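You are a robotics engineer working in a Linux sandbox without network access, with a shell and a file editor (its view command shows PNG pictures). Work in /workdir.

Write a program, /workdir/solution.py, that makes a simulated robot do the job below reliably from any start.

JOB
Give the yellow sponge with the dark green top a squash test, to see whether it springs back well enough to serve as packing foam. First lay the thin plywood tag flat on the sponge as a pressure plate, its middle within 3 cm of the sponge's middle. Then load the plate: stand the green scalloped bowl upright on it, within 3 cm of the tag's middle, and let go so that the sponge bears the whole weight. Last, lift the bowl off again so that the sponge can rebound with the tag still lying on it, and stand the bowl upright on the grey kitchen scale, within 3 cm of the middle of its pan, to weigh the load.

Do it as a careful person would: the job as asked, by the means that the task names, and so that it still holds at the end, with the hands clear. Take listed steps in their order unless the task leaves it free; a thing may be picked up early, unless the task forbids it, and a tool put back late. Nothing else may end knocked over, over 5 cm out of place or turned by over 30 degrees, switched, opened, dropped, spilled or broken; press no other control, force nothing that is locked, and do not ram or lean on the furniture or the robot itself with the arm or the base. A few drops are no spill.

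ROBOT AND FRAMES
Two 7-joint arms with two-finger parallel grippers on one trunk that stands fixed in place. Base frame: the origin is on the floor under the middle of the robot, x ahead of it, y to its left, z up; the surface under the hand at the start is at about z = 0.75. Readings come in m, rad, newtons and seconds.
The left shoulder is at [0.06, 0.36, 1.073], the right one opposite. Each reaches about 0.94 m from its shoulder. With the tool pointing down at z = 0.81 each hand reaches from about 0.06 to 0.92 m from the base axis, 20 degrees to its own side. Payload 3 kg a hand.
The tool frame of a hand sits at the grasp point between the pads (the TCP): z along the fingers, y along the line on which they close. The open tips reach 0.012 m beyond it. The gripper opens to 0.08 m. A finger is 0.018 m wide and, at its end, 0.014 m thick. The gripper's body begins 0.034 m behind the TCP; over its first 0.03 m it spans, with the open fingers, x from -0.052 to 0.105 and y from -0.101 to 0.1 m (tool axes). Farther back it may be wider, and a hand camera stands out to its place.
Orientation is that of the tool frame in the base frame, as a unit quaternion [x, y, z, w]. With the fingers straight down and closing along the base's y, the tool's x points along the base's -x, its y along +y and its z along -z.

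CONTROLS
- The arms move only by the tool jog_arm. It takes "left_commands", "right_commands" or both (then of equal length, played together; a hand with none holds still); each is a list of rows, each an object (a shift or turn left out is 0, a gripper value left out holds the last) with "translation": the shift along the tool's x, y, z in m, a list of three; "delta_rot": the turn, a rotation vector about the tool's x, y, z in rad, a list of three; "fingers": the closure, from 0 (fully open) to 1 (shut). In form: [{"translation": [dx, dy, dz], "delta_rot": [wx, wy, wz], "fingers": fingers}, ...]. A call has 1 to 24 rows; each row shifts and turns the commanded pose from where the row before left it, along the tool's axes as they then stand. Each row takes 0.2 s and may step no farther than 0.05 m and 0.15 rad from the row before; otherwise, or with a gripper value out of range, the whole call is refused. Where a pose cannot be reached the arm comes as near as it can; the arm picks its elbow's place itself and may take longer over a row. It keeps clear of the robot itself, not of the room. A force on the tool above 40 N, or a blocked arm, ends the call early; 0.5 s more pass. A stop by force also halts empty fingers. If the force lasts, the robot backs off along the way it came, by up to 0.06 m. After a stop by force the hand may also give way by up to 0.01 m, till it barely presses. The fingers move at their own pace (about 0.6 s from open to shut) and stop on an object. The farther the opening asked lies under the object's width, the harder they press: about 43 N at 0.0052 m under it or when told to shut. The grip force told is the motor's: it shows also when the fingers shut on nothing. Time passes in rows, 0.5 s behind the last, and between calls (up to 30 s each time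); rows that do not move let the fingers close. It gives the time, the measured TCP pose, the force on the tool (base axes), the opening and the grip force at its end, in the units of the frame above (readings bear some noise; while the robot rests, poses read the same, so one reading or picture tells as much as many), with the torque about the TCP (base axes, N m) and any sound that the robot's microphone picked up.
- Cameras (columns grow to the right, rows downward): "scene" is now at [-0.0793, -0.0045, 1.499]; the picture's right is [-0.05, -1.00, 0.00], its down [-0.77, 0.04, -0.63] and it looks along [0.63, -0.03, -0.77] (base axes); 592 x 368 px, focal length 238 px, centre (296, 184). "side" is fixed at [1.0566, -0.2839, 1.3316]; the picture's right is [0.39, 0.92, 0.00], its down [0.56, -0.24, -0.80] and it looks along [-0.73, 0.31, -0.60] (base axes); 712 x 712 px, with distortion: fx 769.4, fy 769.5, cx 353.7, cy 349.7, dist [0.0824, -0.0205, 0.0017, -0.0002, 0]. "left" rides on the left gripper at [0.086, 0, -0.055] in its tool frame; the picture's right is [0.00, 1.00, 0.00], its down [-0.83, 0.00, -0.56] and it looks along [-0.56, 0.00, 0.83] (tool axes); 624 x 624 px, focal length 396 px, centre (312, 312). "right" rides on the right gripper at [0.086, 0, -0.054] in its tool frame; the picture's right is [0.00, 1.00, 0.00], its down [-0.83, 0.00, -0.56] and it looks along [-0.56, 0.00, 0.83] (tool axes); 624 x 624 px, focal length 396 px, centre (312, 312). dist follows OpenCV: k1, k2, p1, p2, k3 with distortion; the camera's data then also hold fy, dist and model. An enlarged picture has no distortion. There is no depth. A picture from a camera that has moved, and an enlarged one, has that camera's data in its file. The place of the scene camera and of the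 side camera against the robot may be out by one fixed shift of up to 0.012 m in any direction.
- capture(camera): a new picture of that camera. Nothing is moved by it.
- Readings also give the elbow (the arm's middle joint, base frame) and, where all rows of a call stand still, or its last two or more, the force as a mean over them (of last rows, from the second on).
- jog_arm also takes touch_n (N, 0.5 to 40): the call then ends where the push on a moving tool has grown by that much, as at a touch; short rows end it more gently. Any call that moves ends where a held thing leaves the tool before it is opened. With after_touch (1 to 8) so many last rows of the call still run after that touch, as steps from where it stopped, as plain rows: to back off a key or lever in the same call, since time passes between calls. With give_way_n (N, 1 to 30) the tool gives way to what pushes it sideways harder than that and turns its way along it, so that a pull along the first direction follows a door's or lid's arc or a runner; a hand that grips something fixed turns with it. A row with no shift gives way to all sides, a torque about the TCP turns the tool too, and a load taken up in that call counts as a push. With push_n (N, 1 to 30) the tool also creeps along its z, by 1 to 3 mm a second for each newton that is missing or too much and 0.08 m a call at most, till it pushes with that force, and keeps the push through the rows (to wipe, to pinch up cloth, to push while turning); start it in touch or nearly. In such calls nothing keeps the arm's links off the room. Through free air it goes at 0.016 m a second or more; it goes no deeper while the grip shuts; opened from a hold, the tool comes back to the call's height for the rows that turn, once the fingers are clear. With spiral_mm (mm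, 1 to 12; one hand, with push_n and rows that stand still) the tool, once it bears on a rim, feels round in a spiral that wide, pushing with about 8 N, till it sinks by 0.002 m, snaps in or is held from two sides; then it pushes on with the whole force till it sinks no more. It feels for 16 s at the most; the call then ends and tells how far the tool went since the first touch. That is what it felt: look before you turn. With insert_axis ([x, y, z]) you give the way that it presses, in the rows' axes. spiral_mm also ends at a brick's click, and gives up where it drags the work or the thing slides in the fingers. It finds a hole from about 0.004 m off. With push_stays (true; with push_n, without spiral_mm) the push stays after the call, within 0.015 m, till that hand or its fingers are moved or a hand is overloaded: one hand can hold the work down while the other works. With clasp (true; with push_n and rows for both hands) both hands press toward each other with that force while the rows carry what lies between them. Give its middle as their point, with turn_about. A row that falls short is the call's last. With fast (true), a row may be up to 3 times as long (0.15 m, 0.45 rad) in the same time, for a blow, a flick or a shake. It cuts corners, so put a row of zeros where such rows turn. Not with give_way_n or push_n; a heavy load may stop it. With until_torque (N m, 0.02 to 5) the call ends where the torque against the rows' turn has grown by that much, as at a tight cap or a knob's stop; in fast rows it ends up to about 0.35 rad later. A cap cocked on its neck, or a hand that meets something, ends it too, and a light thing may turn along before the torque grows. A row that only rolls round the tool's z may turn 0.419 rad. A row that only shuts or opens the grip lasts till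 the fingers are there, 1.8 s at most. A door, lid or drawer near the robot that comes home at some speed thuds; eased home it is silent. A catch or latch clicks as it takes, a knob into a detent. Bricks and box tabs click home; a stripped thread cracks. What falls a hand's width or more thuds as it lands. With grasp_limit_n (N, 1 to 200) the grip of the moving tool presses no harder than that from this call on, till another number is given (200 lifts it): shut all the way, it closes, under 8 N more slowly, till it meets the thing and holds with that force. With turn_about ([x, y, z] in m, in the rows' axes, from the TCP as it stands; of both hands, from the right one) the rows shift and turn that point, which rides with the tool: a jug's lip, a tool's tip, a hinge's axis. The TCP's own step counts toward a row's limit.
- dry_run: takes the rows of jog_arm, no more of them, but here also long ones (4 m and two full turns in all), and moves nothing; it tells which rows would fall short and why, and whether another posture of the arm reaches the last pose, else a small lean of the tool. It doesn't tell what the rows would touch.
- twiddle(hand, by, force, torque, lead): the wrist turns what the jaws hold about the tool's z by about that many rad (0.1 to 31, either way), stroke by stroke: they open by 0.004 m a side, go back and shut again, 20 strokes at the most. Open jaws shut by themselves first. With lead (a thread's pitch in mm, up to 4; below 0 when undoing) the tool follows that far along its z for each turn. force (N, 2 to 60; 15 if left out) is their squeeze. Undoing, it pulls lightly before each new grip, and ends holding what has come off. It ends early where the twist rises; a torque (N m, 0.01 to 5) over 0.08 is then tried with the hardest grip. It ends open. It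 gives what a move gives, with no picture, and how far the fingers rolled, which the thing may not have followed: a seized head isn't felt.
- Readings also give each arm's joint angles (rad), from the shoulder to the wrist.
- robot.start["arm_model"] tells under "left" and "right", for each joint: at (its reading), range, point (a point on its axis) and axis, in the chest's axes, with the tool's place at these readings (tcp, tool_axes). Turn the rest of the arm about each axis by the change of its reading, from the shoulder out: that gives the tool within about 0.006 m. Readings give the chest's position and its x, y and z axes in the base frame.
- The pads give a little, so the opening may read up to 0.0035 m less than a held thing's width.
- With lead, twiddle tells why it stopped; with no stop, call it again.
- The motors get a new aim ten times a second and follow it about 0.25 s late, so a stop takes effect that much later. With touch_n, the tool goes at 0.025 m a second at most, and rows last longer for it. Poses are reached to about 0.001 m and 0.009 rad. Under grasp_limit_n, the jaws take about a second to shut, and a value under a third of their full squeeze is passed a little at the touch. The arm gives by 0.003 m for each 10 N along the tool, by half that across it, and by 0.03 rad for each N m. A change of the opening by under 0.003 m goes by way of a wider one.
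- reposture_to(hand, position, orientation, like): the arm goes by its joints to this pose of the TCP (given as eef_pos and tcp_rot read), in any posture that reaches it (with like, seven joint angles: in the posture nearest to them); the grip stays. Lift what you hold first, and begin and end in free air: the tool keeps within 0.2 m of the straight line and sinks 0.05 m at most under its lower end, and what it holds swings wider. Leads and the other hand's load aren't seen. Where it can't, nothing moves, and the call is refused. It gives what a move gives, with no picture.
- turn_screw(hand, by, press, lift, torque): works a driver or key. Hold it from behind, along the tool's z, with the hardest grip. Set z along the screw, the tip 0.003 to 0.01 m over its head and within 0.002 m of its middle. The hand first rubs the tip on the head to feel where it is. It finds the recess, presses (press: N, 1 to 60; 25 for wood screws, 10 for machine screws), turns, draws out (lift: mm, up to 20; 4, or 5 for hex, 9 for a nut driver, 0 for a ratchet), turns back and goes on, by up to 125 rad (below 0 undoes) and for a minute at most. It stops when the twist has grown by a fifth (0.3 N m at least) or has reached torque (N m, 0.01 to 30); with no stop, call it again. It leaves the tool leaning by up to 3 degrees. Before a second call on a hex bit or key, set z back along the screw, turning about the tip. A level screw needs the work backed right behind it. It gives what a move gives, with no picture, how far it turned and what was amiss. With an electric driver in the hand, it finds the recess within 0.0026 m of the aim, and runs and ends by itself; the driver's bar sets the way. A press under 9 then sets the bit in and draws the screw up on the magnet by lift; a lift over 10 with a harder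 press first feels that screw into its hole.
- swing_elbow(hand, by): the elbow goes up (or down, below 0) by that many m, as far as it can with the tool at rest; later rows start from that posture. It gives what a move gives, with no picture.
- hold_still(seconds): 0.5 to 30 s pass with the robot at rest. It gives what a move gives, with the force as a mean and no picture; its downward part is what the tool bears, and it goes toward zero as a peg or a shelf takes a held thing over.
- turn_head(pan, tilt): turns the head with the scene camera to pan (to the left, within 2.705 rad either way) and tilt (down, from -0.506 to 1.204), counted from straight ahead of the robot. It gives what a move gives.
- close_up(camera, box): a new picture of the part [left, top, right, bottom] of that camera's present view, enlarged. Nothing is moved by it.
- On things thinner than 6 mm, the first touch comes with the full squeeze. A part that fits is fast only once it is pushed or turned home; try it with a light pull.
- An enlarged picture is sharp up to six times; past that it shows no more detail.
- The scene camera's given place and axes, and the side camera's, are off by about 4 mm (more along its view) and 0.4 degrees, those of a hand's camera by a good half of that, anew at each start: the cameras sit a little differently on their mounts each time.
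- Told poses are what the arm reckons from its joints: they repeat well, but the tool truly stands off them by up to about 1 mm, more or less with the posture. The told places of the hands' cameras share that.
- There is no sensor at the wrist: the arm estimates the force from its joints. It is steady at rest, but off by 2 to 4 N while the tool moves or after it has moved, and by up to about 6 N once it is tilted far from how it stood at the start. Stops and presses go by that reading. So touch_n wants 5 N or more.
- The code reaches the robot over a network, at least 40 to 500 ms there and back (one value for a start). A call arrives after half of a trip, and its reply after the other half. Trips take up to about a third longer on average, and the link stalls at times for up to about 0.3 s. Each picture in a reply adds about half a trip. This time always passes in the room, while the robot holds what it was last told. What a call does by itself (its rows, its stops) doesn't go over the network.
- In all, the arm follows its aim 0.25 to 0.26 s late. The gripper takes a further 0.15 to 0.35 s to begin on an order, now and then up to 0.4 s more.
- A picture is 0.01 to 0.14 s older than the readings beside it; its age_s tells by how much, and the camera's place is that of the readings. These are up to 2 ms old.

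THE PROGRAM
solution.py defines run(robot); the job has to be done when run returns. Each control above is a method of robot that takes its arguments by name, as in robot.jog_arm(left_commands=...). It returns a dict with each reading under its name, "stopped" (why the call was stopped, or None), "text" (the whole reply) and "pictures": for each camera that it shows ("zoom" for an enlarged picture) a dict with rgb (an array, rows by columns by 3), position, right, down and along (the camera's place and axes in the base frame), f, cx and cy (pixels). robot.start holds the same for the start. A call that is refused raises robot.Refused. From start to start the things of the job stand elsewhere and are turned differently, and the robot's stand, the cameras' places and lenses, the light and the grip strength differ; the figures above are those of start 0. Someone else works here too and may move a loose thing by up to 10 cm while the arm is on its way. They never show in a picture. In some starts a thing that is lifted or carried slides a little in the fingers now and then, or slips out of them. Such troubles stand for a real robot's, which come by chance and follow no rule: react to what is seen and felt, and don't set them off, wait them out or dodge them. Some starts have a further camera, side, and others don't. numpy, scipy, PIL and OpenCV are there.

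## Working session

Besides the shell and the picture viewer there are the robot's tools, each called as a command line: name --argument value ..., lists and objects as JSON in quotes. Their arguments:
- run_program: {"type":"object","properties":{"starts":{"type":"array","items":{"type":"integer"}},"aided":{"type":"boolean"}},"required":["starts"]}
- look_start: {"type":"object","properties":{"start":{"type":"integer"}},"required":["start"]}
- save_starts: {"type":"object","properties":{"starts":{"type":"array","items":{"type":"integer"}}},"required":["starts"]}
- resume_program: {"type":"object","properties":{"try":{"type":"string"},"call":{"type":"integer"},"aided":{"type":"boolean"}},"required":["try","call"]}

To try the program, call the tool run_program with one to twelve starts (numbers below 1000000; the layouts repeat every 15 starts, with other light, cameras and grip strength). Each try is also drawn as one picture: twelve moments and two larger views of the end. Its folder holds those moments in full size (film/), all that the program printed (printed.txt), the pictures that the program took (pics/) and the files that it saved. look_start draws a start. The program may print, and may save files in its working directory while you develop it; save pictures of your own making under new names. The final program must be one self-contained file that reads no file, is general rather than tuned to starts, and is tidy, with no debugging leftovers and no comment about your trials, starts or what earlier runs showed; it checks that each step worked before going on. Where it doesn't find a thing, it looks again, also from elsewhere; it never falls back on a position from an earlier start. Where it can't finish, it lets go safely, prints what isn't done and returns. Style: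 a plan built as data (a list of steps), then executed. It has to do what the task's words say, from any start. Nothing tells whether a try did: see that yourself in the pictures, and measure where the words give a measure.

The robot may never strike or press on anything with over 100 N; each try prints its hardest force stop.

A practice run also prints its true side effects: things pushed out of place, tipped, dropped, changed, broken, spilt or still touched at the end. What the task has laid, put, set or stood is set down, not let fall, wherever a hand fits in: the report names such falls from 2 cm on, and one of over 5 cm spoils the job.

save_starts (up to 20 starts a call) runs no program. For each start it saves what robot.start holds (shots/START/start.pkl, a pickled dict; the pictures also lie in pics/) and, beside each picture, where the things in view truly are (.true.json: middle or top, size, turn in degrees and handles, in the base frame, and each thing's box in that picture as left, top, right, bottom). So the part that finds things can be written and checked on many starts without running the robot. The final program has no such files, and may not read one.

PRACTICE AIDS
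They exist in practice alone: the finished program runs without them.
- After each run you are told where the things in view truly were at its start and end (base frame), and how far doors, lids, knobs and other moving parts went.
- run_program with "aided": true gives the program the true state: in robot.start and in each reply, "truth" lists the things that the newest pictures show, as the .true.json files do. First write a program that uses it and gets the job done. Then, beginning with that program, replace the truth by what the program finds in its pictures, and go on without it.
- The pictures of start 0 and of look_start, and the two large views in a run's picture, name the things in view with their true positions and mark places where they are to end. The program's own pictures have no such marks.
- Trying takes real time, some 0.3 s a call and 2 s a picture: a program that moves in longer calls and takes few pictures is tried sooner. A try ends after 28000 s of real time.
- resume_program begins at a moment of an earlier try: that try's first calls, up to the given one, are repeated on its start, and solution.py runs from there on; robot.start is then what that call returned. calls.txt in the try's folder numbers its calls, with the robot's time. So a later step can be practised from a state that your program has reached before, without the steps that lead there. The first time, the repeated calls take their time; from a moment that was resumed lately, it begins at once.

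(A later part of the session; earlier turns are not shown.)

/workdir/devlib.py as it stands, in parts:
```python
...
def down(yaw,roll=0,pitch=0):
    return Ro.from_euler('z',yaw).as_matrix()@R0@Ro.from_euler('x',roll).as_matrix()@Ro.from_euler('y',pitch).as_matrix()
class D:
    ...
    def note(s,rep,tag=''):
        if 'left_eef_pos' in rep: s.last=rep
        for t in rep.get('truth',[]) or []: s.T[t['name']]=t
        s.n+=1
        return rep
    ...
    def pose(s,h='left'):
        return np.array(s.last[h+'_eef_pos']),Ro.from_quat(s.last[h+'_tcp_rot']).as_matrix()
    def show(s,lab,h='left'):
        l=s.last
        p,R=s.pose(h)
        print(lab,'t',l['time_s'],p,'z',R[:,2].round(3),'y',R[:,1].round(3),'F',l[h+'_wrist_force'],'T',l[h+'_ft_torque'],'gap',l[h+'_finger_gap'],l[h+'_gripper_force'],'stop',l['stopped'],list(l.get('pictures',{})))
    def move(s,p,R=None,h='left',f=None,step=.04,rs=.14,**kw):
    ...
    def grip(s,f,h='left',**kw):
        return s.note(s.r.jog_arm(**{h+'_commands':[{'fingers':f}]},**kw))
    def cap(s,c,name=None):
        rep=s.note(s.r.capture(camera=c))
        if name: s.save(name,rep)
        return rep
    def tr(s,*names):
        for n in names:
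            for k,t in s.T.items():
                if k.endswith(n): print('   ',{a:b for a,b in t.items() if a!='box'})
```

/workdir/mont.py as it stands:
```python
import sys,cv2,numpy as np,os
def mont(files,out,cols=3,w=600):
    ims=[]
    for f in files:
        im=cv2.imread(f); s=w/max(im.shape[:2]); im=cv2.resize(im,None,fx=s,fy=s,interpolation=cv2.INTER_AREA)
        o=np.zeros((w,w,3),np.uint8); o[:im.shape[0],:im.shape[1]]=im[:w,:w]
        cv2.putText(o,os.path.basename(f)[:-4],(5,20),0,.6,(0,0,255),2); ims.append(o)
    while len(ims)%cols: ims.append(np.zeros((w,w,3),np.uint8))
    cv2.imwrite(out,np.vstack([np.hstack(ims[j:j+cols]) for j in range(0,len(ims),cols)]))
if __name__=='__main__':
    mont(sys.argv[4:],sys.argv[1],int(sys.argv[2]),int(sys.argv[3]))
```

resume_program --try "002_start0" --call 22 --aided true

```text
start 0: the program ran to its end; ended at 95 s after 65 calls; force stops 0; side effects: none; picture: runs/003_start0/film.png
truly, at the start (base frame, m): plywood gift tag middle [0.337, 0.135, 0.751], turned 90.0 degrees; sponge middle [0.413, -0.09, 0.766]; green scalloped bowl middle [0.571, 0.037, 0.775], turned 13.0 degrees; kitchen scale pan top [0.618, -0.15, 0.768], turned -90.0 degrees; glue remover spray trigger middle [0.344, -0.33, 0.93], turned to -0.0 degrees (shut 0.0, open 20.0); glue remover spray middle [0.37, -0.315, 0.862], turned 30.0 degrees; toggles drawer middle [0.389, -0.449, 0.884], slid to 0.0 (shut 0.0, open 0.11); pink bead strand middle [0.573, 0.332, 0.759]; beaded wire bangle middle [0.43, 0.24, 0.753], turned 90.0 degrees; kitchen scale tare button middle [0.514, -0.205, 0.769], slid to -0.0 (shut 0.0, open 0.002); measuring jug middle [0.65, -0.39, 0.822], turned -70.0 degrees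; ash gem box middle [0.661, 0.41, 0.769], turned 91.0 degrees; kitchen scale middle [0.6, -0.15, 0.759], turned -90.0 degrees; gold heart bead middle [0.755, 0.012, 0.756], turned -100.0 degrees; heart print bead middle [0.812, 0.074, 0.756], turned 60.0 degrees; heart print bead middle [0.807, 0.064, 0.756], turned 120.0 degrees
truly, at the end (base frame, m): plywood gift tag middle [0.414, -0.089, 0.784], turned 90.0 degrees; sponge middle [0.413, -0.09, 0.766]; green scalloped bowl middle [0.587, 0.076, 0.775], turned 15.0 degrees; kitchen scale pan top [0.618, -0.15, 0.768], turned -90.0 degrees; gold heart bead middle [0.755, 0.012, 0.756], turned -100.0 degrees; gold heart bead middle [0.77, 0.011, 0.756], turned -110.0 degrees; beaded wire bangle middle [0.43, 0.24, 0.753], turned 90.0 degrees; gold heart bead middle [0.773, 0.001, 0.756], turned -90.0 degrees; gold heart bead middle [0.774, -0.006, 0.756], turned -120.0 degrees; heart print bead middle [0.806, 0.058, 0.756], turned 170.0 degrees; heart print bead middle [0.807, 0.064, 0.756], turned 120.0 degrees; heart print bead middle [0.812, 0.074, 0.756], turned 60.0 degrees; pink bead strand middle [0.573, 0.332, 0.759]; heart print bead middle [0.813, 0.057, 0.756], turned -110.0 degrees; heart print bead middle [0.815, 0.063, 0.756], turned 150.0 degrees; heart print bead middle [0.819, 0.071, 0.756], turned 100.0 degrees
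truly, parts that move: glue remover spray trigger turns from 0 (shut) to 20 (open) degrees: -0 at the start, -0 to -0 on the way, -0 at the end; toggles drawer slides from 0 (shut) to 110 (open) mm: 0 at the start, 0 to 0 on the way, 0 at the end; kitchen scale tare button slides from 0 (shut) to 2 (open) mm: -0 at the start, -0 to -0 on the way, -0 at the end; jewellery box lid turns from 0 (shut) to 100 (open) degrees: -0 at the start, -0 to -0 on the way, -0 at the end; repairs drawer slides from 0 (shut) to 110 (open) mm: 0 at the start, 0 to 0 on the way, 0 at the end; steel hoops drawer slides from 0 (shut) to 110 (open) mm: 0 at the start, 0 to 0 on the way, 0 at the end
9 stop None []
    {'name': 'green scalloped bowl', 'centre': [0.58, 0.058, 0.775], 'size': [0.096, 0.096, 0.05], 'yaw': 19.0, 'tilt': 0, 'foot_top_z': [0.75, 0.8]}
=== roll 0.35 depth 0.008 toolz [ 0.          0.34289781 -0.93937271]
in t 67.7 [0.5803 0.1043 0.7929] z [ 0.003  0.341 -0.94 ] y [0.004 0.94  0.341] F [0.4, -0.5, 1.5] T [-0.11, -0.08, 0.11] gap 0.032 0.0 stop None []
grip t 69.9 [0.5809 0.1028 0.7962] z [ 0.007  0.331 -0.944] y [0.007 0.944 0.331] F [0.1, -1.5, 6.4] T [-0.6, -0.03, 0.0] gap 0.0119 24.6 stop None []
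    {'name': 'green scalloped bowl', 'centre': [0.58, 0.063, 0.776], 'size': [0.096, 0.096, 0.05], 'yaw': 15.0, 'tilt': 4, 'foot_top_z': [0.746, 0.806]}
lift t 72.8 [0.58   0.1053 0.8494] z [ 0.     0.36  -0.933] y [0.    0.933 0.36 ] F [-0.3, -0.1, -2.4] T [-0.05, -0.06, -0.1] gap 0.0033 24.7 stop None []
[-0.42, -0.29, -2.46]
    {'name': 'green scalloped bowl', 'centre': [0.579, 0.081, 0.805], 'size': [0.096, 0.096, 0.05], 'yaw': 13.0, 'tilt': 33, 'foot_top_z': [0.753, 0.858]}
down t 75.9 [0.5816 0.1041 0.7981] z [ 0.001  0.324 -0.946] y [-0.006  0.946  0.324] F [1.4, 4.1, 12.3] T [-0.65, 0.05, 0.14] gap 0.0099 27.8 stop None []
    {'name': 'green scalloped bowl', 'centre': [0.582, 0.065, 0.775], 'size': [0.096, 0.096, 0.05], 'yaw': 15.0, 'tilt': 0, 'foot_top_z': [0.75, 0.8]}
=== roll 0.25 depth 0.003 toolz [ 0.          0.24740396 -0.96891242]
in t 82.8 [0.5813 0.1093 0.7958] z [-0.004  0.246 -0.969] y [0.002 0.969 0.246] F [-0.3, -0.4, 0.5] T [-0.07, -0.09, -0.03] gap 0.0314 0.0 stop None []
grip t 84.8 [0.5819 0.1078 0.7991] z [-0.     0.236 -0.972] y [-0.002  0.972  0.236] F [-1.0, -1.5, 3.3] T [-0.3, 0.03, -0.18] gap 0.0086 24.6 stop None []
    {'name': 'green scalloped bowl', 'centre': [0.583, 0.067, 0.776], 'size': [0.096, 0.096, 0.05], 'yaw': 15.0, 'tilt': 3, 'foot_top_z': [0.748, 0.803]}
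lift t 87.7 [0.5816 0.1105 0.8546] z [-0.006  0.26  -0.966] y [-0.001  0.966  0.26 ] F [-0.2, 0.4, -2.4] T [-0.07, 0.01, -0.07] gap 0.0033 24.9 stop None []
[-0.48, 0.32, -2.48]
    {'name': 'green scalloped bowl', 'centre': [0.582, 0.081, 0.815], 'size': [0.096, 0.096, 0.05], 'yaw': 14.0, 'tilt': 27, 'foot_top_z': [0.766, 0.863]}
down t 90.8 [0.5844 0.1096 0.804 ] z [ 0.01   0.229 -0.973] y [-0.001  0.974  0.229] F [-0.6, 3.8, 12.3] T [-0.51, -0.04, -0.05] gap 0.0069 28.3 stop None []
    {'name': 'green scalloped bowl', 'centre': [0.587, 0.076, 0.775], 'size': [0.096, 0.096, 0.05], 'yaw': 15.0, 'tilt': 0, 'foot_top_z': [0.75, 0.8]}
```

```bash
cd /workdir; cat runs/003_start0/printed.txt | cut -c1-250; ls runs/003_start0/pics | grep png | tr '\n' ' '; P=runs/003_start0/pics; python3 mont.py v/m.png 3 600 $(ls $P/*left.png | tail -9 | head -5) $(ls $P/*zoom.png | tail -4)
```

```text
prof t 28.6 [0.5708 0.1677 0.8696] z [ 0.    -0.565 -0.825] y [ 1.     0.001 -0.   ] F [0.1, 1.2, 0.4] T [-0.26, -0.06, -0.18] gap 0.0799 0.1 stop None []
=== roll 0 depth 0.008 toolz [ 0.  0. -1.]
in t 35.6 [0.5712 0.0807 0.7926] z [ 0.002 -0.004 -1.   ] y [ 0.002  1.    -0.004] F [0.4, 0.5, -0.2] T [-0.18, 0.11, -0.16] gap 0.035 0.0 stop None []
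grip t 38.0 [0.5719 0.0786 0.7962] z [-0.    -0.026 -1.   ] y [ 0.004  1.    -0.026] F [-2.0, -0.6, 8.0] T [-0.73, 0.16, -0.27] gap 0.005 26.8 stop None []
    {'name': 'green scalloped bowl', 'centre': [0.573, 0.037, 0.776], 'size': [0.096, 0.096, 0.05], 'yaw': 15.0, 'tilt': 4, 'foot_top_z': [0.747, 0.805]}
lift t 41.7 [0.5707 0.0824 0.8481] z [ 0.004  0.02  -1.   ] y [-0.008  1.     0.02 ] F [0.0, -0.3, -1.8] T [-0.07, 0.03, -0.17] gap 0.0033 22.6 stop None []
[-0.04, -0.13, -1.9]
    {'name': 'green scalloped bowl', 'centre': [0.572, 0.044, 0.819], 'size': [0.096, 0.096, 0.05], 'yaw': 15.0, 'tilt': 13, 'foot_top_z': [0.783, 0.855]}
down t 44.3 [0.5729 0.081  0.7985] z [ 0.008 -0.018 -1.   ] y [-0.002  1.    -0.018] F [-0.1, 4.1, 11.6] T [-0.61, -0.08, -0.08] gap 0.0046 28.1 stop None []
    {'name': 'green scalloped bowl', 'centre': [0.575, 0.044, 0.775], 'size': [0.096, 0.096, 0.05], 'yaw': 15.0, 'tilt': 0, 'foot_top_z': [0.75, 0.8]}
=== roll 0.2 depth 0.008 toolz [ 0.          0.19866933 -0.98006658]
in t 51.2 [0.5746 0.0898 0.7914] z [ 0.003  0.201 -0.98 ] y [-0.006  0.98   0.201] F [-0.5, -0.2, 0.9] T [-0.13, -0.06, -0.03] gap 0.0323 0.2 stop None []
grip t 54.6 [0.5751 0.0888 0.7952] z [ 0.006  0.177 -0.984] y [-0.003  0.984  0.177] F [-1.3, -0.7, 5.6] T [-0.62, 0.15, -0.13] gap 0.0092 27.7 stop None []
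    {'name': 'green scalloped bowl', 'centre': [0.576, 0.048, 0.776], 'size': [0.096, 0.096, 0.05], 'yaw': 15.0, 'tilt': 4, 'foot_top_z': [0.747, 0.804]}
lift t 58.1 [0.5746 0.0894 0.8488] z [-0.008  0.221 -0.975] y [-0.001  0.975  0.221] F [-0.8, 0.1, -2.4] T [-0.06, -0.11, -0.14] gap 0.0033 26.1 stop None []
[-0.22, -0.13, -2.75]
    {'name': 'green scalloped bowl', 'centre': [0.575, 0.057, 0.816], 'size': [0.096, 0.096, 0.05], 'yaw': 14.0, 'tilt': 24, 'foot_top_z': [0.77, 0.863]}
down t 61.1 [0.5786 0.0902 0.8006] z [ 0.011  0.171 -0.985] y [-0.007  0.985  0.171] F [-0.1, 6.0, 16.7] T [-0.77, 0.1, -0.15] gap 0.0069 26.9 stop None []
    {'name': 'green scalloped bowl', 'centre': [0.58, 0.058, 0.775], 'size': [0.096, 0.096, 0.05], 'yaw': 19.0, 'tilt': 0, 'foot_top_z': [0.75, 0.8]}
=== roll 0.35 depth 0.008 toolz [ 0.          0.34289781 -0.93937271]
in t 67.7 [0.5803 0.1043 0.7929] z [ 0.003  0.341 -0.94 ] y [0.004 0.94  0.341] F [0.4, -0.5, 1.5] T [-0.11, -0.08, 0.11] gap 0.032 0.0 stop None []
grip t 69.9 [0.5809 0.1028 0.7962] z [ 0.007  0.331 -0.944] y [0.007 0.944 0.331] F [0.1, -1.5, 6.4] T [-0.6, -0.03, 0.0] gap 0.0119 24.6 stop None []
    {'name': 'green scalloped bowl', 'centre': [0.58, 0.063, 0.776], 'size': [0.096, 0.096, 0.05], 'yaw': 15.0, 'tilt': 4, 'foot_top_z': [0.746, 0.806]}
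lift t 72.8 [0.58   0.1053 0.8494] z [ 0.     0.36  -0.933] y [0.    0.933 0.36 ] F [-0.3, -0.1, -2.4] T [-0.05, -0.06, -0.1] gap 0.0033 24.7 stop None []
[-0.42, -0.29, -2.46]
    {'name': 'green scalloped bowl', 'centre': [0.579, 0.081, 0.805], 'size': [0.096, 0.096, 0.05], 'yaw': 13.0, 'tilt': 33, 'foot_top_z': [0.753, 0.858]}
down t 75.9 [0.5816 0.1041 0.7981] z [ 0.001  0.324 -0.946] y [-0.006  0.946  0.324] F [1.4, 4.1, 12.3] T [-0.65, 0.05, 0.14] gap 0.0099 27.8 stop None []
    {'name': 'green scalloped bowl', 'centre': [0.582, 0.065, 0.775], 'size': [0.096, 0.096, 0.05], 'yaw': 15.0, 'tilt': 0, 'foot_top_z': [0.75, 0.8]}
=== roll 0.25 depth 0.003 toolz [ 0.          0.24740396 -0.96891242]
in t 82.8 [0.5813 0.1093 0.7958] z [-0.004  0.246 -0.969] y [0.002 0.969 0.246] F [-0.3, -0.4, 0.5] T [-0.07, -0.09, -0.03] gap 0.0314 0.0 stop None []
grip t 84.8 [0.5819 0.1078 0.7991] z [-0.     0.236 -0.972] y [-0.002  0.972  0.236] F [-1.0, -1.5, 3.3] T [-0.3, 0.03, -0.18] gap 0.0086 24.6 stop None []
    {'name': 'green scalloped bowl', 'centre': [0.583, 0.067, 0.776], 'size': [0.096, 0.096, 0.05], 'yaw': 15.0, 'tilt': 3, 'foot_top_z': [0.748, 0.803]}
lift t 87.7 [0.5816 0.1105 0.8546] z [-0.006  0.26  -0.966] y [-0.001  0.966  0.26 ] F [-0.2, 0.4, -2.4] T [-0.07, 0.01, -0.07] gap 0.0033 24.9 stop None []
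[-0.48, 0.32, -2.48]
    {'name': 'green scalloped bowl', 'centre': [0.582, 0.081, 0.815], 'size': [0.096, 0.096, 0.05], 'yaw': 14.0, 'tilt': 27, 'foot_top_z': [0.766, 0.863]}
down t 90.8 [0.5844 0.1096 0.804 ] z [ 0.01   0.229 -0.973] y [-0.001  0.974  0.229] F [-0.6, 3.8, 12.3] T [-0.51, -0.04, -0.05] gap 0.0069 28.3 stop None []
    {'name': 'green scalloped bowl', 'centre': [0.587, 0.076, 0.775], 'size': [0.096, 0.096, 0.05], 'yaw': 15.0, 'tilt': 0, 'foot_top_z': [0.75, 0.8]}
028_scene.png 031_left.png 034_side.png 036_left.png 040_side.png 043_left.png 044_side.png 045_zoom.png 050_side.png 051_side.png 053_left.png 058_side.png 061_left.png 062_side.png 063_zoom.png 068_side.png 069_side.png 071_left.png 075_side.png 079_left.png 080_side.png 081_zoom.png 086_side.png 087_side.png 089_left.png 093_side.png 096_left.png 097_side.png 098_zoom.png 103_side.png 
```

View /workdir/v/m.png

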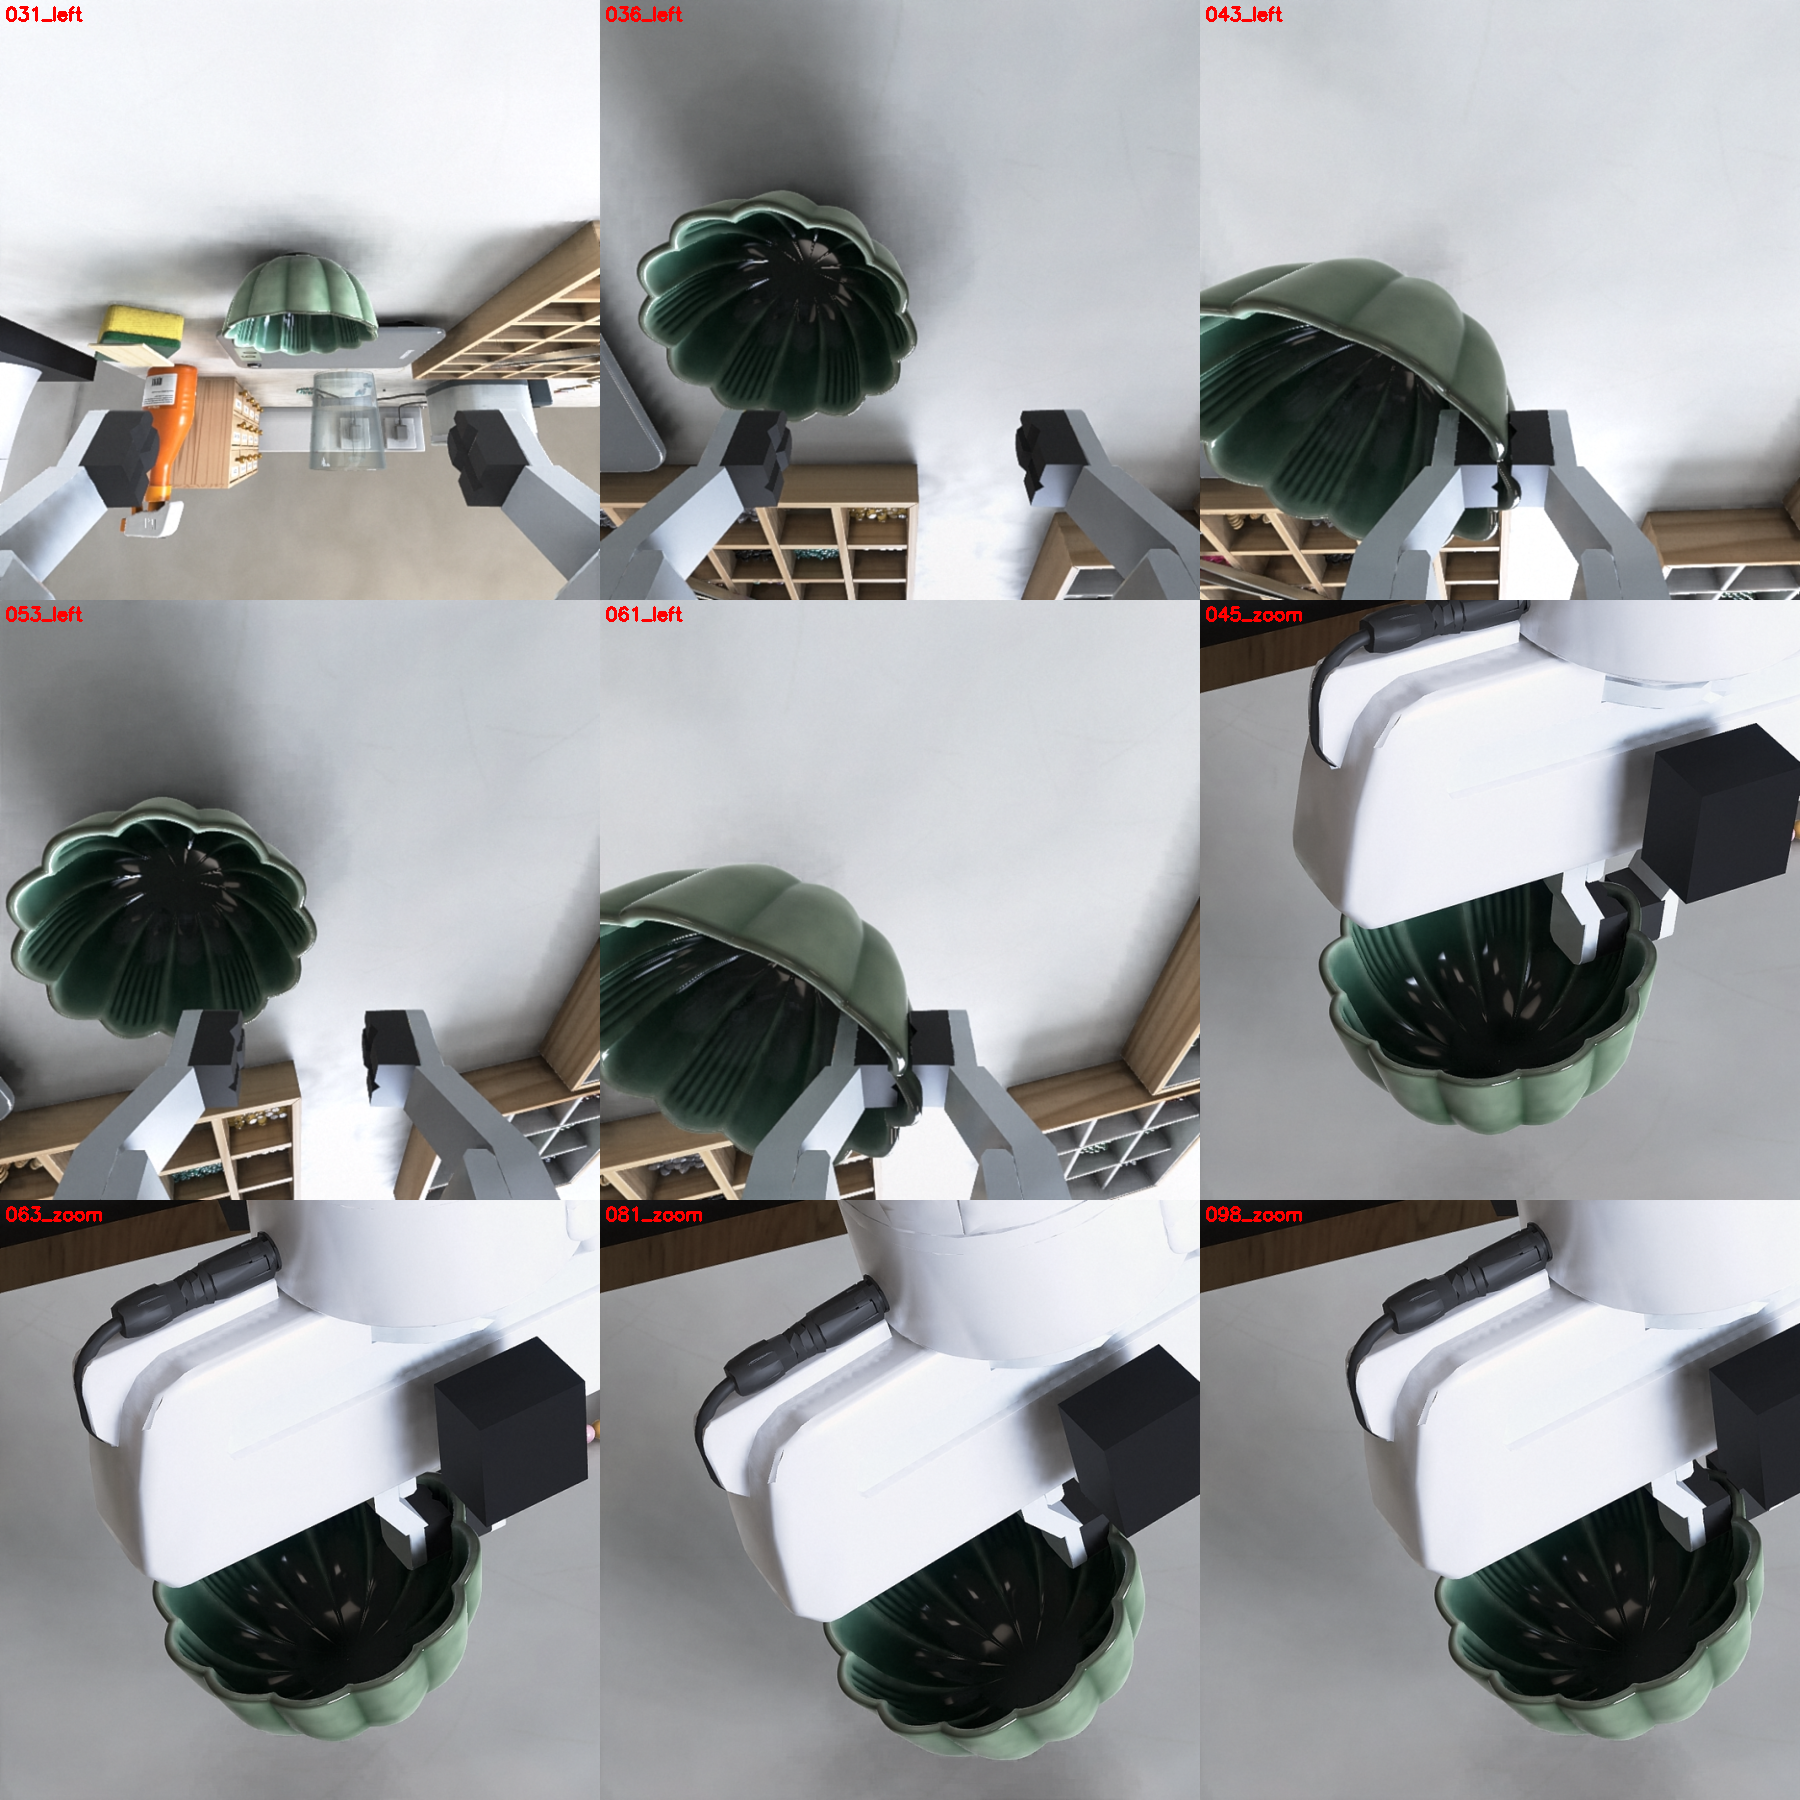

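```bash
cd /workdir; cat > solution.py <<'E'
import sys; sys.path.insert(0,'/workdir')
import os, numpy as np
from devlib import *
def run(robot):
    d=D(robot)
    d.cap('scene')
    b=np.array(d.T['green scalloped bowl']['centre'])
    d.move([b[0],b[1]+0.08,0.92],down(0),f=0.6)
    def geo(yaw,roll,depth,side=1):
        R=down(yaw,side*roll)
        u=side*np.array([-np.sin(yaw),np.cos(yaw),0])
        return R,u*0.0445+R[:,2]*depth+[0,0,0.05]
    for k,(yaw,side,roll,depth,F) in enumerate([(0,1,0.21,0.008,200),(-0.13,1,0.21,0.008,200),(-0.26,1,0.21,0.008,200),(-0.39,1,0.21,0.012,200),(-1.57,-1,0.21,0.005,200)]):
        d.cap('side'); b=np.array(d.T['green scalloped bowl']['centre']); b[2]=0.75
        R,o=geo(yaw,roll,depth,side)
        print('=== ',yaw,side,roll,depth,F)
        g=b+o
        d.move(g-R[:,2]*0.06,R,f=0.6)
        d.move(g,R,step=0.015); d.show('in')
        d.grip(1.0,grasp_limit_n=F); d.show('grip'); d.cap('side'); d.tr('bowl')
        d.move(g+[0,0,0.06],R,step=0.015); d.note(robot.hold_still(seconds=0.6)); d.show('lift'); print(d.last['left_mean force']); d.cap('left',f'held{k}'); d.tr('bowl')
        if k==4: break
        d.move(g,R,step=0.01); d.show('down'); 
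        d.grip(0.6); d.move(g-R[:,2]*0.06,R,step=0.02); d.cap('side'); d.tr('bowl')
    t=np.array(d.T['plywood gift tag']['centre']); t[2]=0.7855
    g=t+o
    d.move(d.pose()[0]+[0,0,0.04],R)
    d.move(g+[0,0,0.06],R,step=0.02); d.cap('left','overtag')
    d.move(g+[0,0,0.01],R,step=0.02); d.cap('left','overtag2')
    for dz in [0.004,0.002,0,-0.002,-0.004]:
        d.move(g+[0,0,dz],R,step=0.003); d.note(robot.hold_still(seconds=0.6)); d.show(f'dz {dz}'); print(d.last['left_mean force']); d.cap('side'); d.tr('bowl','tag')
    d.grip(0.7); d.show('open'); d.move(g-R[:,2]*0.06,R,step=0.02); d.cap('left','loaded'); d.tr('bowl','tag','sponge')
    d.note(robot.hold_still(seconds=3)); d.note(robot.close_up(camera='side',box=[220,280,380,440]));d.tr('bowl','tag','sponge')
E
```

```text
(no output)
```

resume_program --try "002_start0" --call 22 --aided true

```text
start 0: the program ran to its end; ended at 113 s after 83 calls; force stops 0; side effects: none; picture: runs/004_start0/film.png
truly, at the start (base frame, m): plywood gift tag middle [0.337, 0.135, 0.751], turned 90.0 degrees; sponge middle [0.413, -0.09, 0.766]; green scalloped bowl middle [0.571, 0.037, 0.775], turned 13.0 degrees; kitchen scale pan top [0.618, -0.15, 0.768], turned -90.0 degrees; glue remover spray trigger middle [0.344, -0.33, 0.93], turned to -0.0 degrees (shut 0.0, open 20.0); glue remover spray middle [0.37, -0.315, 0.862], turned 30.0 degrees; toggles drawer middle [0.389, -0.449, 0.884], slid to 0.0 (shut 0.0, open 0.11); pink bead strand middle [0.573, 0.332, 0.759]; beaded wire bangle middle [0.43, 0.24, 0.753], turned 90.0 degrees; kitchen scale tare button middle [0.514, -0.205, 0.769], slid to -0.0 (shut 0.0, open 0.002); measuring jug middle [0.65, -0.39, 0.822],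 turned -70.0 degrees; ash gem box middle [0.661, 0.41, 0.769], turned 91.0 degrees; kitchen scale middle [0.6, -0.15, 0.759], turned -90.0 degrees; gold heart bead middle [0.755, 0.012, 0.756], turned -100.0 degrees; heart print bead middle [0.812, 0.074, 0.756], turned 60.0 degrees; heart print bead middle [0.807, 0.064, 0.756], turned 120.0 degrees
truly, at the end (base frame, m): plywood gift tag middle [0.415, -0.09, 0.783], turned 90.0 degrees; sponge middle [0.413, -0.09, 0.766]; green scalloped bowl middle [0.417, -0.089, 0.81], turned 12.0 degrees; kitchen scale pan top [0.618, -0.15, 0.768], turned -90.0 degrees; kitchen scale tare button middle [0.514, -0.205, 0.769], slid to -0.0 (shut 0.0, open 0.002); glue remover spray middle [0.37, -0.315, 0.862], turned 30.0 degrees; glue remover spray trigger middle [0.344, -0.33, 0.93], turned to -0.0 degrees (shut 0.0, open 20.0); toggles drawer middle [0.389, -0.449, 0.884], slid to 0.0 (shut 0.0, open 0.11); kitchen scale middle [0.6, -0.15, 0.759], turned -90.0 degrees; steel hoops drawer middle [0.389, -0.556, 0.884], slid to 0.0 (shut 0.0, open 0.11); star charms drawer middle [0.389, -0.664, 0.884], slid to 0.0 (shut 0.0, open 0.11); findings chest middle [0.385, -0.61, 0.837], turned 90.0 degrees; beaded wire bangle middle [0.43, 0.24, 0.753], turned 90.0 degrees; repairs drawer middle [0.389, -0.449, 0.772], slid to 0.0 (shut 0.0, open 0.11); measuring jug middle [0.65, -0.39, 0.822], turned -70.0 degrees; peach bead strand middle [0.756, -0.102, 0.759]
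truly, parts that move: glue remover spray trigger turns from 0 (shut) to 20 (open) degrees: -0 at the start, -0 to -0 on the way, -0 at the end; toggles drawer slides from 0 (shut) to 110 (open) mm: 0 at the start, 0 to 0 on the way, 0 at the end; kitchen scale tare button slides from 0 (shut) to 2 (open) mm: -0 at the start, -0 to -0 on the way, -0 at the end; steel hoops drawer slides from 0 (shut) to 110 (open) mm: 0 at the start, 0 to 0 on the way, 0 at the end; star charms drawer slides from 0 (shut) to 110 (open) mm: 0 at the start, 0 to 0 on the way, 0 at the end; repairs drawer slides from 0 (shut) to 110 (open) mm: 0 at the start, 0 to 0 on the way, 0 at the end
 0.21 ] F [0.2, 1.4, -0.4] T [-0.17, 0.14, -0.12] gap 0.004 42.9 stop None []
[0.11, 1.31, -0.15]
    {'name': 'green scalloped bowl', 'centre': [0.416, -0.087, 0.81], 'size': [0.096, 0.096, 0.05], 'yaw': 12.0, 'tilt': 1, 'foot_top_z': [0.784, 0.836]}
    {'name': 'plywood gift tag', 'centre': [0.414, -0.09, 0.784], 'size': [0.085, 0.048, 0.003], 'yaw': 90.0, 'tilt': 1, 'foot_top_z': [0.782, 0.786]}
dz -0.002 t 102.5 [ 0.3699 -0.089   0.8295] z [ 0.212  0.004 -0.977] y [ 0.977 -0.     0.212] F [0.8, 1.3, 1.9] T [-0.15, 0.08, -0.12] gap 0.004 42.9 stop None []
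[0.6, 1.02, 1.14]
    {'name': 'green scalloped bowl', 'centre': [0.415, -0.087, 0.809], 'size': [0.096, 0.096, 0.05], 'yaw': 12.0, 'tilt': 1, 'foot_top_z': [0.783, 0.835]}
    {'name': 'plywood gift tag', 'centre': [0.413, -0.09, 0.783], 'size': [0.085, 0.048, 0.003], 'yaw': 90.0, 'tilt': 1, 'foot_top_z': [0.78, 0.786]}
dz -0.004 t 104.9 [ 0.3713 -0.0891  0.8283] z [ 0.211 -0.006 -0.977] y [0.977 0.001 0.211] F [1.2, 1.0, 5.4] T [-0.09, -0.05, -0.08] gap 0.004 43.0 stop None []
[1.05, 0.92, 5.2]
    {'name': 'green scalloped bowl', 'centre': [0.416, -0.088, 0.808], 'size': [0.096, 0.096, 0.05], 'yaw': 12.0, 'tilt': 2, 'foot_top_z': [0.782, 0.835]}
    {'name': 'plywood gift tag', 'centre': [0.415, -0.09, 0.782], 'size': [0.085, 0.048, 0.003], 'yaw': 90.0, 'tilt': 2, 'foot_top_z': [0.779, 0.785]}
open t 107.6 [ 0.3712 -0.0892  0.8296] z [ 0.211 -0.006 -0.977] y [0.977 0.001 0.211] F [0.6, 1.2, -0.7] T [-0.13, 0.07, -0.13] gap 0.0241 0.0 stop None []
    {'name': 'green scalloped bowl', 'centre': [0.417, -0.089, 0.81], 'size': [0.096, 0.096, 0.05], 'yaw': 12.0, 'tilt': 0, 'foot_top_z': [0.785, 0.835]}
    {'name': 'plywood gift tag', 'centre': [0.415, -0.09, 0.783], 'size': [0.085, 0.048, 0.003], 'yaw': 90.0, 'tilt': 0, 'foot_top_z': [0.782, 0.785]}
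    {'name': 'sponge', 'centre': [0.413, -0.09, 0.766], 'corners': [[0.364, -0.113, 0.753], [0.416, -0.144, 0.779], [0.462, -0.067, 0.779], [0.41, -0.036, 0.779]], 'top_z': 0.782}
    {'name': 'green scalloped bowl', 'centre': [0.417, -0.089, 0.81], 'size': [0.096, 0.096, 0.05], 'yaw': 12.0, 'tilt': 0, 'foot_top_z': [0.785, 0.835]}
    {'name': 'plywood gift tag', 'centre': [0.415, -0.09, 0.783], 'size': [0.085, 0.048, 0.003], 'yaw': 90.0, 'tilt': 0, 'foot_top_z': [0.782, 0.785]}
    {'name': 'sponge', 'centre': [0.413, -0.09, 0.766], 'corners': [[0.364, -0.113, 0.753], [0.416, -0.144, 0.779], [0.462, -0.067, 0.779], [0.41, -0.036, 0.779]], 'top_z': 0.782}
```

```bash
cd /workdir; cat runs/004_start0/printed.txt | cut -c1-250;  P=runs/004_start0/pics; python3 mont.py v/m.png 3 600 $(ls $P/*left.png | tail -5) $(ls $P/*zoom.png | tail -1)
```

```text
===  0 1 0.21 0.008 200
in t 32.4 [0.5717 0.079  0.7916] z [-0.006 -0.205 -0.979] y [ 0.001  0.979 -0.205] F [1.0, 0.9, 0.5] T [-0.23, 0.12, -0.25] gap 0.0317 0.1 stop None []
grip t 33.4 [0.5717 0.0791 0.7921] z [-0.004 -0.205 -0.979] y [ 0.002  0.979 -0.205] F [0.9, 1.6, -0.8] T [-0.28, 0.12, -0.23] gap 0.0033 43.1 stop None []
    {'name': 'green scalloped bowl', 'centre': [0.572, 0.036, 0.775], 'size': [0.096, 0.096, 0.05], 'yaw': 15.0, 'tilt': 0, 'foot_top_z': [0.75, 0.8]}
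lift t 36.6 [0.5702 0.0801 0.8526] z [-0.002 -0.209 -0.978] y [ 0.002  0.978 -0.209] F [1.0, 0.9, -1.9] T [-0.23, 0.18, -0.25] gap 0.003 42.7 stop None []
[0.95, 0.89, -1.84]
    {'name': 'green scalloped bowl', 'centre': [0.57, 0.036, 0.832], 'size': [0.096, 0.096, 0.05], 'yaw': 15.0, 'tilt': 2, 'foot_top_z': [0.805, 0.859]}
down t 38.9 [0.5719 0.0797 0.7955] z [ 0.01  -0.217 -0.976] y [-0.003  0.976 -0.217] F [-0.3, 1.9, 4.9] T [-0.38, -0.09, -0.05] gap 0.003 42.9 stop None []
    {'name': 'green scalloped bowl', 'centre': [0.572, 0.035, 0.775], 'size': [0.096, 0.096, 0.05], 'yaw': 15.0, 'tilt': 0, 'foot_top_z': [0.75, 0.8]}
===  -0.13 1 0.21 0.008 200
in t 44.6 [0.5777 0.0771 0.7927] z [-0.03  -0.211 -0.977] y [ 0.133  0.968 -0.213] F [-0.4, 0.9, 0.0] T [-0.19, -0.12, -0.14] gap 0.032 0.0 stop None []
grip t 46.1 [0.5777 0.0773 0.7924] z [-0.03  -0.211 -0.977] y [ 0.131  0.968 -0.213] F [0.4, 1.7, -0.1] T [-0.27, -0.08, -0.11] gap 0.0046 43.0 stop None []
    {'name': 'green scalloped bowl', 'centre': [0.571, 0.035, 0.775], 'size': [0.096, 0.096, 0.05], 'yaw': 13.0, 'tilt': 0, 'foot_top_z': [0.75, 0.8]}
lift t 49.0 [0.577  0.077  0.8518] z [-0.025 -0.21  -0.977] y [ 0.124  0.97  -0.211] F [0.8, 1.4, -2.4] T [-0.14, 0.06, -0.24] gap 0.0043 42.7 stop None []
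[0.85, 1.24, -2.46]
    {'name': 'green scalloped bowl', 'centre': [0.569, 0.034, 0.83], 'size': [0.096, 0.096, 0.05], 'yaw': 11.0, 'tilt': 1, 'foot_top_z': [0.804, 0.856]}
down t 51.1 [0.5785 0.0782 0.7966] z [-0.028 -0.209 -0.977] y [ 0.128  0.969 -0.211] F [-2.7, 3.6, 9.7] T [-0.4, 0.12, -0.17] gap 0.003 43.5 stop None []
    {'name': 'green scalloped bowl', 'centre': [0.571, 0.034, 0.775], 'size': [0.096, 0.096, 0.05], 'yaw': 7.0, 'tilt': 0, 'foot_top_z': [0.75, 0.8]}
===  -0.26 1 0.21 0.008 200
in t 57.4 [0.5826 0.0756 0.7917] z [-0.053 -0.204 -0.978] y [ 0.252  0.945 -0.21 ] F [0.1, 1.2, -0.2] T [-0.29, -0.14, -0.09] gap 0.032 0.0 stop None []
grip t 58.7 [0.5827 0.0756 0.7918] z [-0.051 -0.204 -0.978] y [ 0.25   0.945 -0.21 ] F [0.1, 1.7, 0.5] T [-0.38, -0.15, -0.07] gap 0.0046 42.9 stop None []
    {'name': 'green scalloped bowl', 'centre': [0.571, 0.034, 0.775], 'size': [0.096, 0.096, 0.05], 'yaw': 6.0, 'tilt': 0, 'foot_top_z': [0.75, 0.8]}
lift t 61.8 [0.5822 0.0757 0.8519] z [-0.056 -0.199 -0.978] y [ 0.251  0.945 -0.207] F [0.2, 2.0, -1.1] T [-0.36, -0.04, -0.22] gap 0.0046 42.6 stop None []
[0.16, 1.89, -1.09]
    {'name': 'green scalloped bowl', 'centre': [0.57, 0.034, 0.835], 'size': [0.096, 0.096, 0.05], 'yaw': 6.0, 'tilt': 0, 'foot_top_z': [0.81, 0.86]}
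down t 63.9 [0.5819 0.0747 0.792 ] z [-0.052 -0.2   -0.978] y [ 0.252  0.945 -0.207] F [-0.3, 0.9, -0.2] T [-0.14, -0.05, -0.18] gap 0.0046 43.2 stop None []
    {'name': 'green scalloped bowl', 'centre': [0.57, 0.034, 0.775], 'size': [0.096, 0.096, 0.05], 'yaw': 6.0, 'tilt': 0, 'foot_top_z': [0.75, 0.8]}
===  -0.39 1 0.21 0.012 200
in t 69.6 [0.5866 0.0731 0.7875] z [-0.08  -0.197 -0.977] y [ 0.372  0.903 -0.213] F [-0.8, 1.0, -0.8] T [-0.22, -0.1, -0.1] gap 0.0317 0.1 stop None []
grip t 70.8 [0.5868 0.0725 0.789 ] z [-0.077 -0.2   -0.977] y [ 0.367  0.905 -0.214] F [-0.9, 0.0, 4.1] T [-0.48, 0.06, -0.18] gap 0.0059 42.7 stop None []
    {'name': 'green scalloped bowl', 'centre': [0.571, 0.034, 0.775], 'size': [0.096, 0.096, 0.05], 'yaw': 7.0, 'tilt': 1, 'foot_top_z': [0.749, 0.801]}
lift t 73.8 [0.5855 0.0731 0.847 ] z [-0.074 -0.188 -0.979] y [ 0.373  0.906 -0.202] F [0.2, 1.0, -1.9] T [-0.23, -0.02, -0.19] gap 0.0059 42.7 stop None []
[0.28, 1.51, -1.27]
    {'name': 'green scalloped bowl', 'centre': [0.57, 0.035, 0.832], 'size': [0.096, 0.096, 0.05], 'yaw': 6.0, 'tilt': 3, 'foot_top_z': [0.805, 0.86]}
down t 75.9 [0.5866 0.0726 0.7892] z [-0.076 -0.2   -0.977] y [ 0.373  0.903 -0.214] F [1.2, 2.7, 1.9] T [-0.4, 0.1, -0.08] gap 0.0059 43.1 stop None []
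    {'name': 'green scalloped bowl', 'centre': [0.57, 0.035, 0.775], 'size': [0.096, 0.096, 0.05], 'yaw': 6.0, 'tilt': 0, 'foot_top_z': [0.75, 0.8]}
===  -1.57 -1 0.21 0.005 200
in t 83.2 [0.5268 0.0355 0.7961] z [ 0.207 -0.004 -0.978] y [0.978 0.003 0.207] F [0.0, 1.6, 0.7] T [-0.23, 0.03, -0.11] gap 0.032 0.0 stop None []
grip t 84.4 [0.527  0.0349 0.7955] z [ 0.204  0.004 -0.979] y [0.979 0.001 0.204] F [0.9, -0.2, -0.6] T [-0.05, 0.03, -0.15] gap 0.0046 42.4 stop None []
    {'name': 'green scalloped bowl', 'centre': [0.571, 0.037, 0.775], 'size': [0.096, 0.096, 0.05], 'yaw': 10.0, 'tilt': 1, 'foot_top_z': [0.75, 0.801]}
lift t 87.4 [0.5263 0.0356 0.8549] z [ 0.21  -0.007 -0.978] y [0.978 0.004 0.21 ] F [-0.2, 0.8, -1.8] T [-0.2, 0.03, -0.17] gap 0.0046 43.1 stop None []
[0.09, 0.85, -1.98]
    {'name': 'green scalloped bowl', 'centre': [0.571, 0.037, 0.835], 'size': [0.096, 0.096, 0.05], 'yaw': 10.0, 'tilt': 1, 'foot_top_z': [0.809, 0.861]}
dz 0.004 t 95.5 [ 0.371  -0.0893  0.8341] z [ 0.21   0.001 -0.978] y [ 0.978 -0.     0.21 ] F [0.8, 1.1, -1.2] T [-0.13, 0.18, -0.12] gap 0.004 42.8 stop None []
[0.87, 0.98, -0.86]
    {'name': 'green scalloped bowl', 'centre': [0.415, -0.087, 0.814], 'size': [0.096, 0.096, 0.05], 'yaw': 12.0, 'tilt': 1, 'foot_top_z': [0.788, 0.84]}
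    {'name': 'plywood gift tag', 'centre': [0.414, -0.089, 0.784], 'size': [0.085, 0.048, 0.003], 'yaw': 90.0, 'tilt': 0, 'foot_top_z': [0.782, 0.785]}
dz 0.002 t 97.9 [ 0.3699 -0.089   0.8325] z [ 0.21   0.001 -0.978] y [ 0.978 -0.     0.21 ] F [0.5, 0.0, -2.0] T [0.02, 0.15, -0.09] gap 0.004 43.2 stop None []
[0.55, 0.36, -1.78]
    {'name': 'green scalloped bowl', 'centre': [0.415, -0.087, 0.812], 'size': [0.096, 0.096, 0.05], 'yaw': 12.0, 'tilt': 1, 'foot_top_z': [0.786, 0.838]}
    {'name': 'plywood gift tag', 'centre': [0.414, -0.089, 0.784], 'size': [0.085, 0.048, 0.003], 'yaw': 90.0, 'tilt': 0, 'foot_top_z': [0.782, 0.785]}
dz 0 t 100.2 [ 0.371  -0.0891  0.8305] z [ 0.21   0.001 -0.978] y [ 0.978 -0.     0.21 ] F [0.2, 1.4, -0.4] T [-0.17, 0.14, -0.12] gap 0.004 42.9 stop None []
[0.11, 1.31, -0.15]
    {'name': 'green scalloped bowl', 'centre': [0.416, -0.087, 0.81], 'size': [0.096, 0.096, 0.05], 'yaw': 12.0, 'tilt': 1, 'foot_top_z': [0.784, 0.836]}
    {'name': 'plywood gift tag', 'centre': [0.414, -0.09, 0.784], 'size': [0.085, 0.048, 0.003], 'yaw': 90.0, 'tilt': 1, 'foot_top_z': [0.782, 0.786]}
dz -0.002 t 102.5 [ 0.3699 -0.089   0.8295] z [ 0.212  0.004 -0.977] y [ 0.977 -0.     0.212] F [0.8, 1.3, 1.9] T [-0.15, 0.08, -0.12] gap 0.004 42.9 stop None []
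[0.6, 1.02, 1.14]
    {'name': 'green scalloped bowl', 'centre': [0.415, -0.087, 0.809], 'size': [0.096, 0.096, 0.05], 'yaw': 12.0, 'tilt': 1, 'foot_top_z': [0.783, 0.835]}
    {'name': 'plywood gift tag', 'centre': [0.413, -0.09, 0.783], 'size': [0.085, 0.048, 0.003], 'yaw': 90.0, 'tilt': 1, 'foot_top_z': [0.78, 0.786]}
dz -0.004 t 104.9 [ 0.3713 -0.0891  0.8283] z [ 0.211 -0.006 -0.977] y [0.977 0.001 0.211] F [1.2, 1.0, 5.4] T [-0.09, -0.05, -0.08] gap 0.004 43.0 stop None []
[1.05, 0.92, 5.2]
    {'name': 'green scalloped bowl', 'centre': [0.416, -0.088, 0.808], 'size': [0.096, 0.096, 0.05], 'yaw': 12.0, 'tilt': 2, 'foot_top_z': [0.782, 0.835]}
    {'name': 'plywood gift tag', 'centre': [0.415, -0.09, 0.782], 'size': [0.085, 0.048, 0.003], 'yaw': 90.0, 'tilt': 2, 'foot_top_z': [0.779, 0.785]}
open t 107.6 [ 0.3712 -0.0892  0.8296] z [ 0.211 -0.006 -0.977] y [0.977 0.001 0.211] F [0.6, 1.2, -0.7] T [-0.13, 0.07, -0.13] gap 0.0241 0.0 stop None []
    {'name': 'green scalloped bowl', 'centre': [0.417, -0.089, 0.81], 'size': [0.096, 0.096, 0.05], 'yaw': 12.0, 'tilt': 0, 'foot_top_z': [0.785, 0.835]}
    {'name': 'plywood gift tag', 'centre': [0.415, -0.09, 0.783], 'size': [0.085, 0.048, 0.003], 'yaw': 90.0, 'tilt': 0, 'foot_top_z': [0.782, 0.785]}
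    {'name': 'sponge', 'centre': [0.413, -0.09, 0.766], 'corners': [[0.364, -0.113, 0.753], [0.416, -0.144, 0.779], [0.462, -0.067, 0.779], [0.41, -0.036, 0.779]], 'top_z': 0.782}
    {'name': 'green scalloped bowl', 'centre': [0.417, -0.089, 0.81], 'size': [0.096, 0.096, 0.05], 'yaw': 12.0, 'tilt': 0, 'foot_top_z': [0.785, 0.835]}
    {'name': 'plywood gift tag', 'centre': [0.415, -0.09, 0.783], 'size': [0.085, 0.048, 0.003], 'yaw': 90.0, 'tilt': 0, 'foot_top_z': [0.782, 0.785]}
    {'name': 'sponge', 'centre': [0.413, -0.09, 0.766], 'corners': [[0.364, -0.113, 0.753], [0.416, -0.144, 0.779], [0.462, -0.067, 0.779], [0.41, -0.036, 0.779]], 'top_z': 0.782}
```

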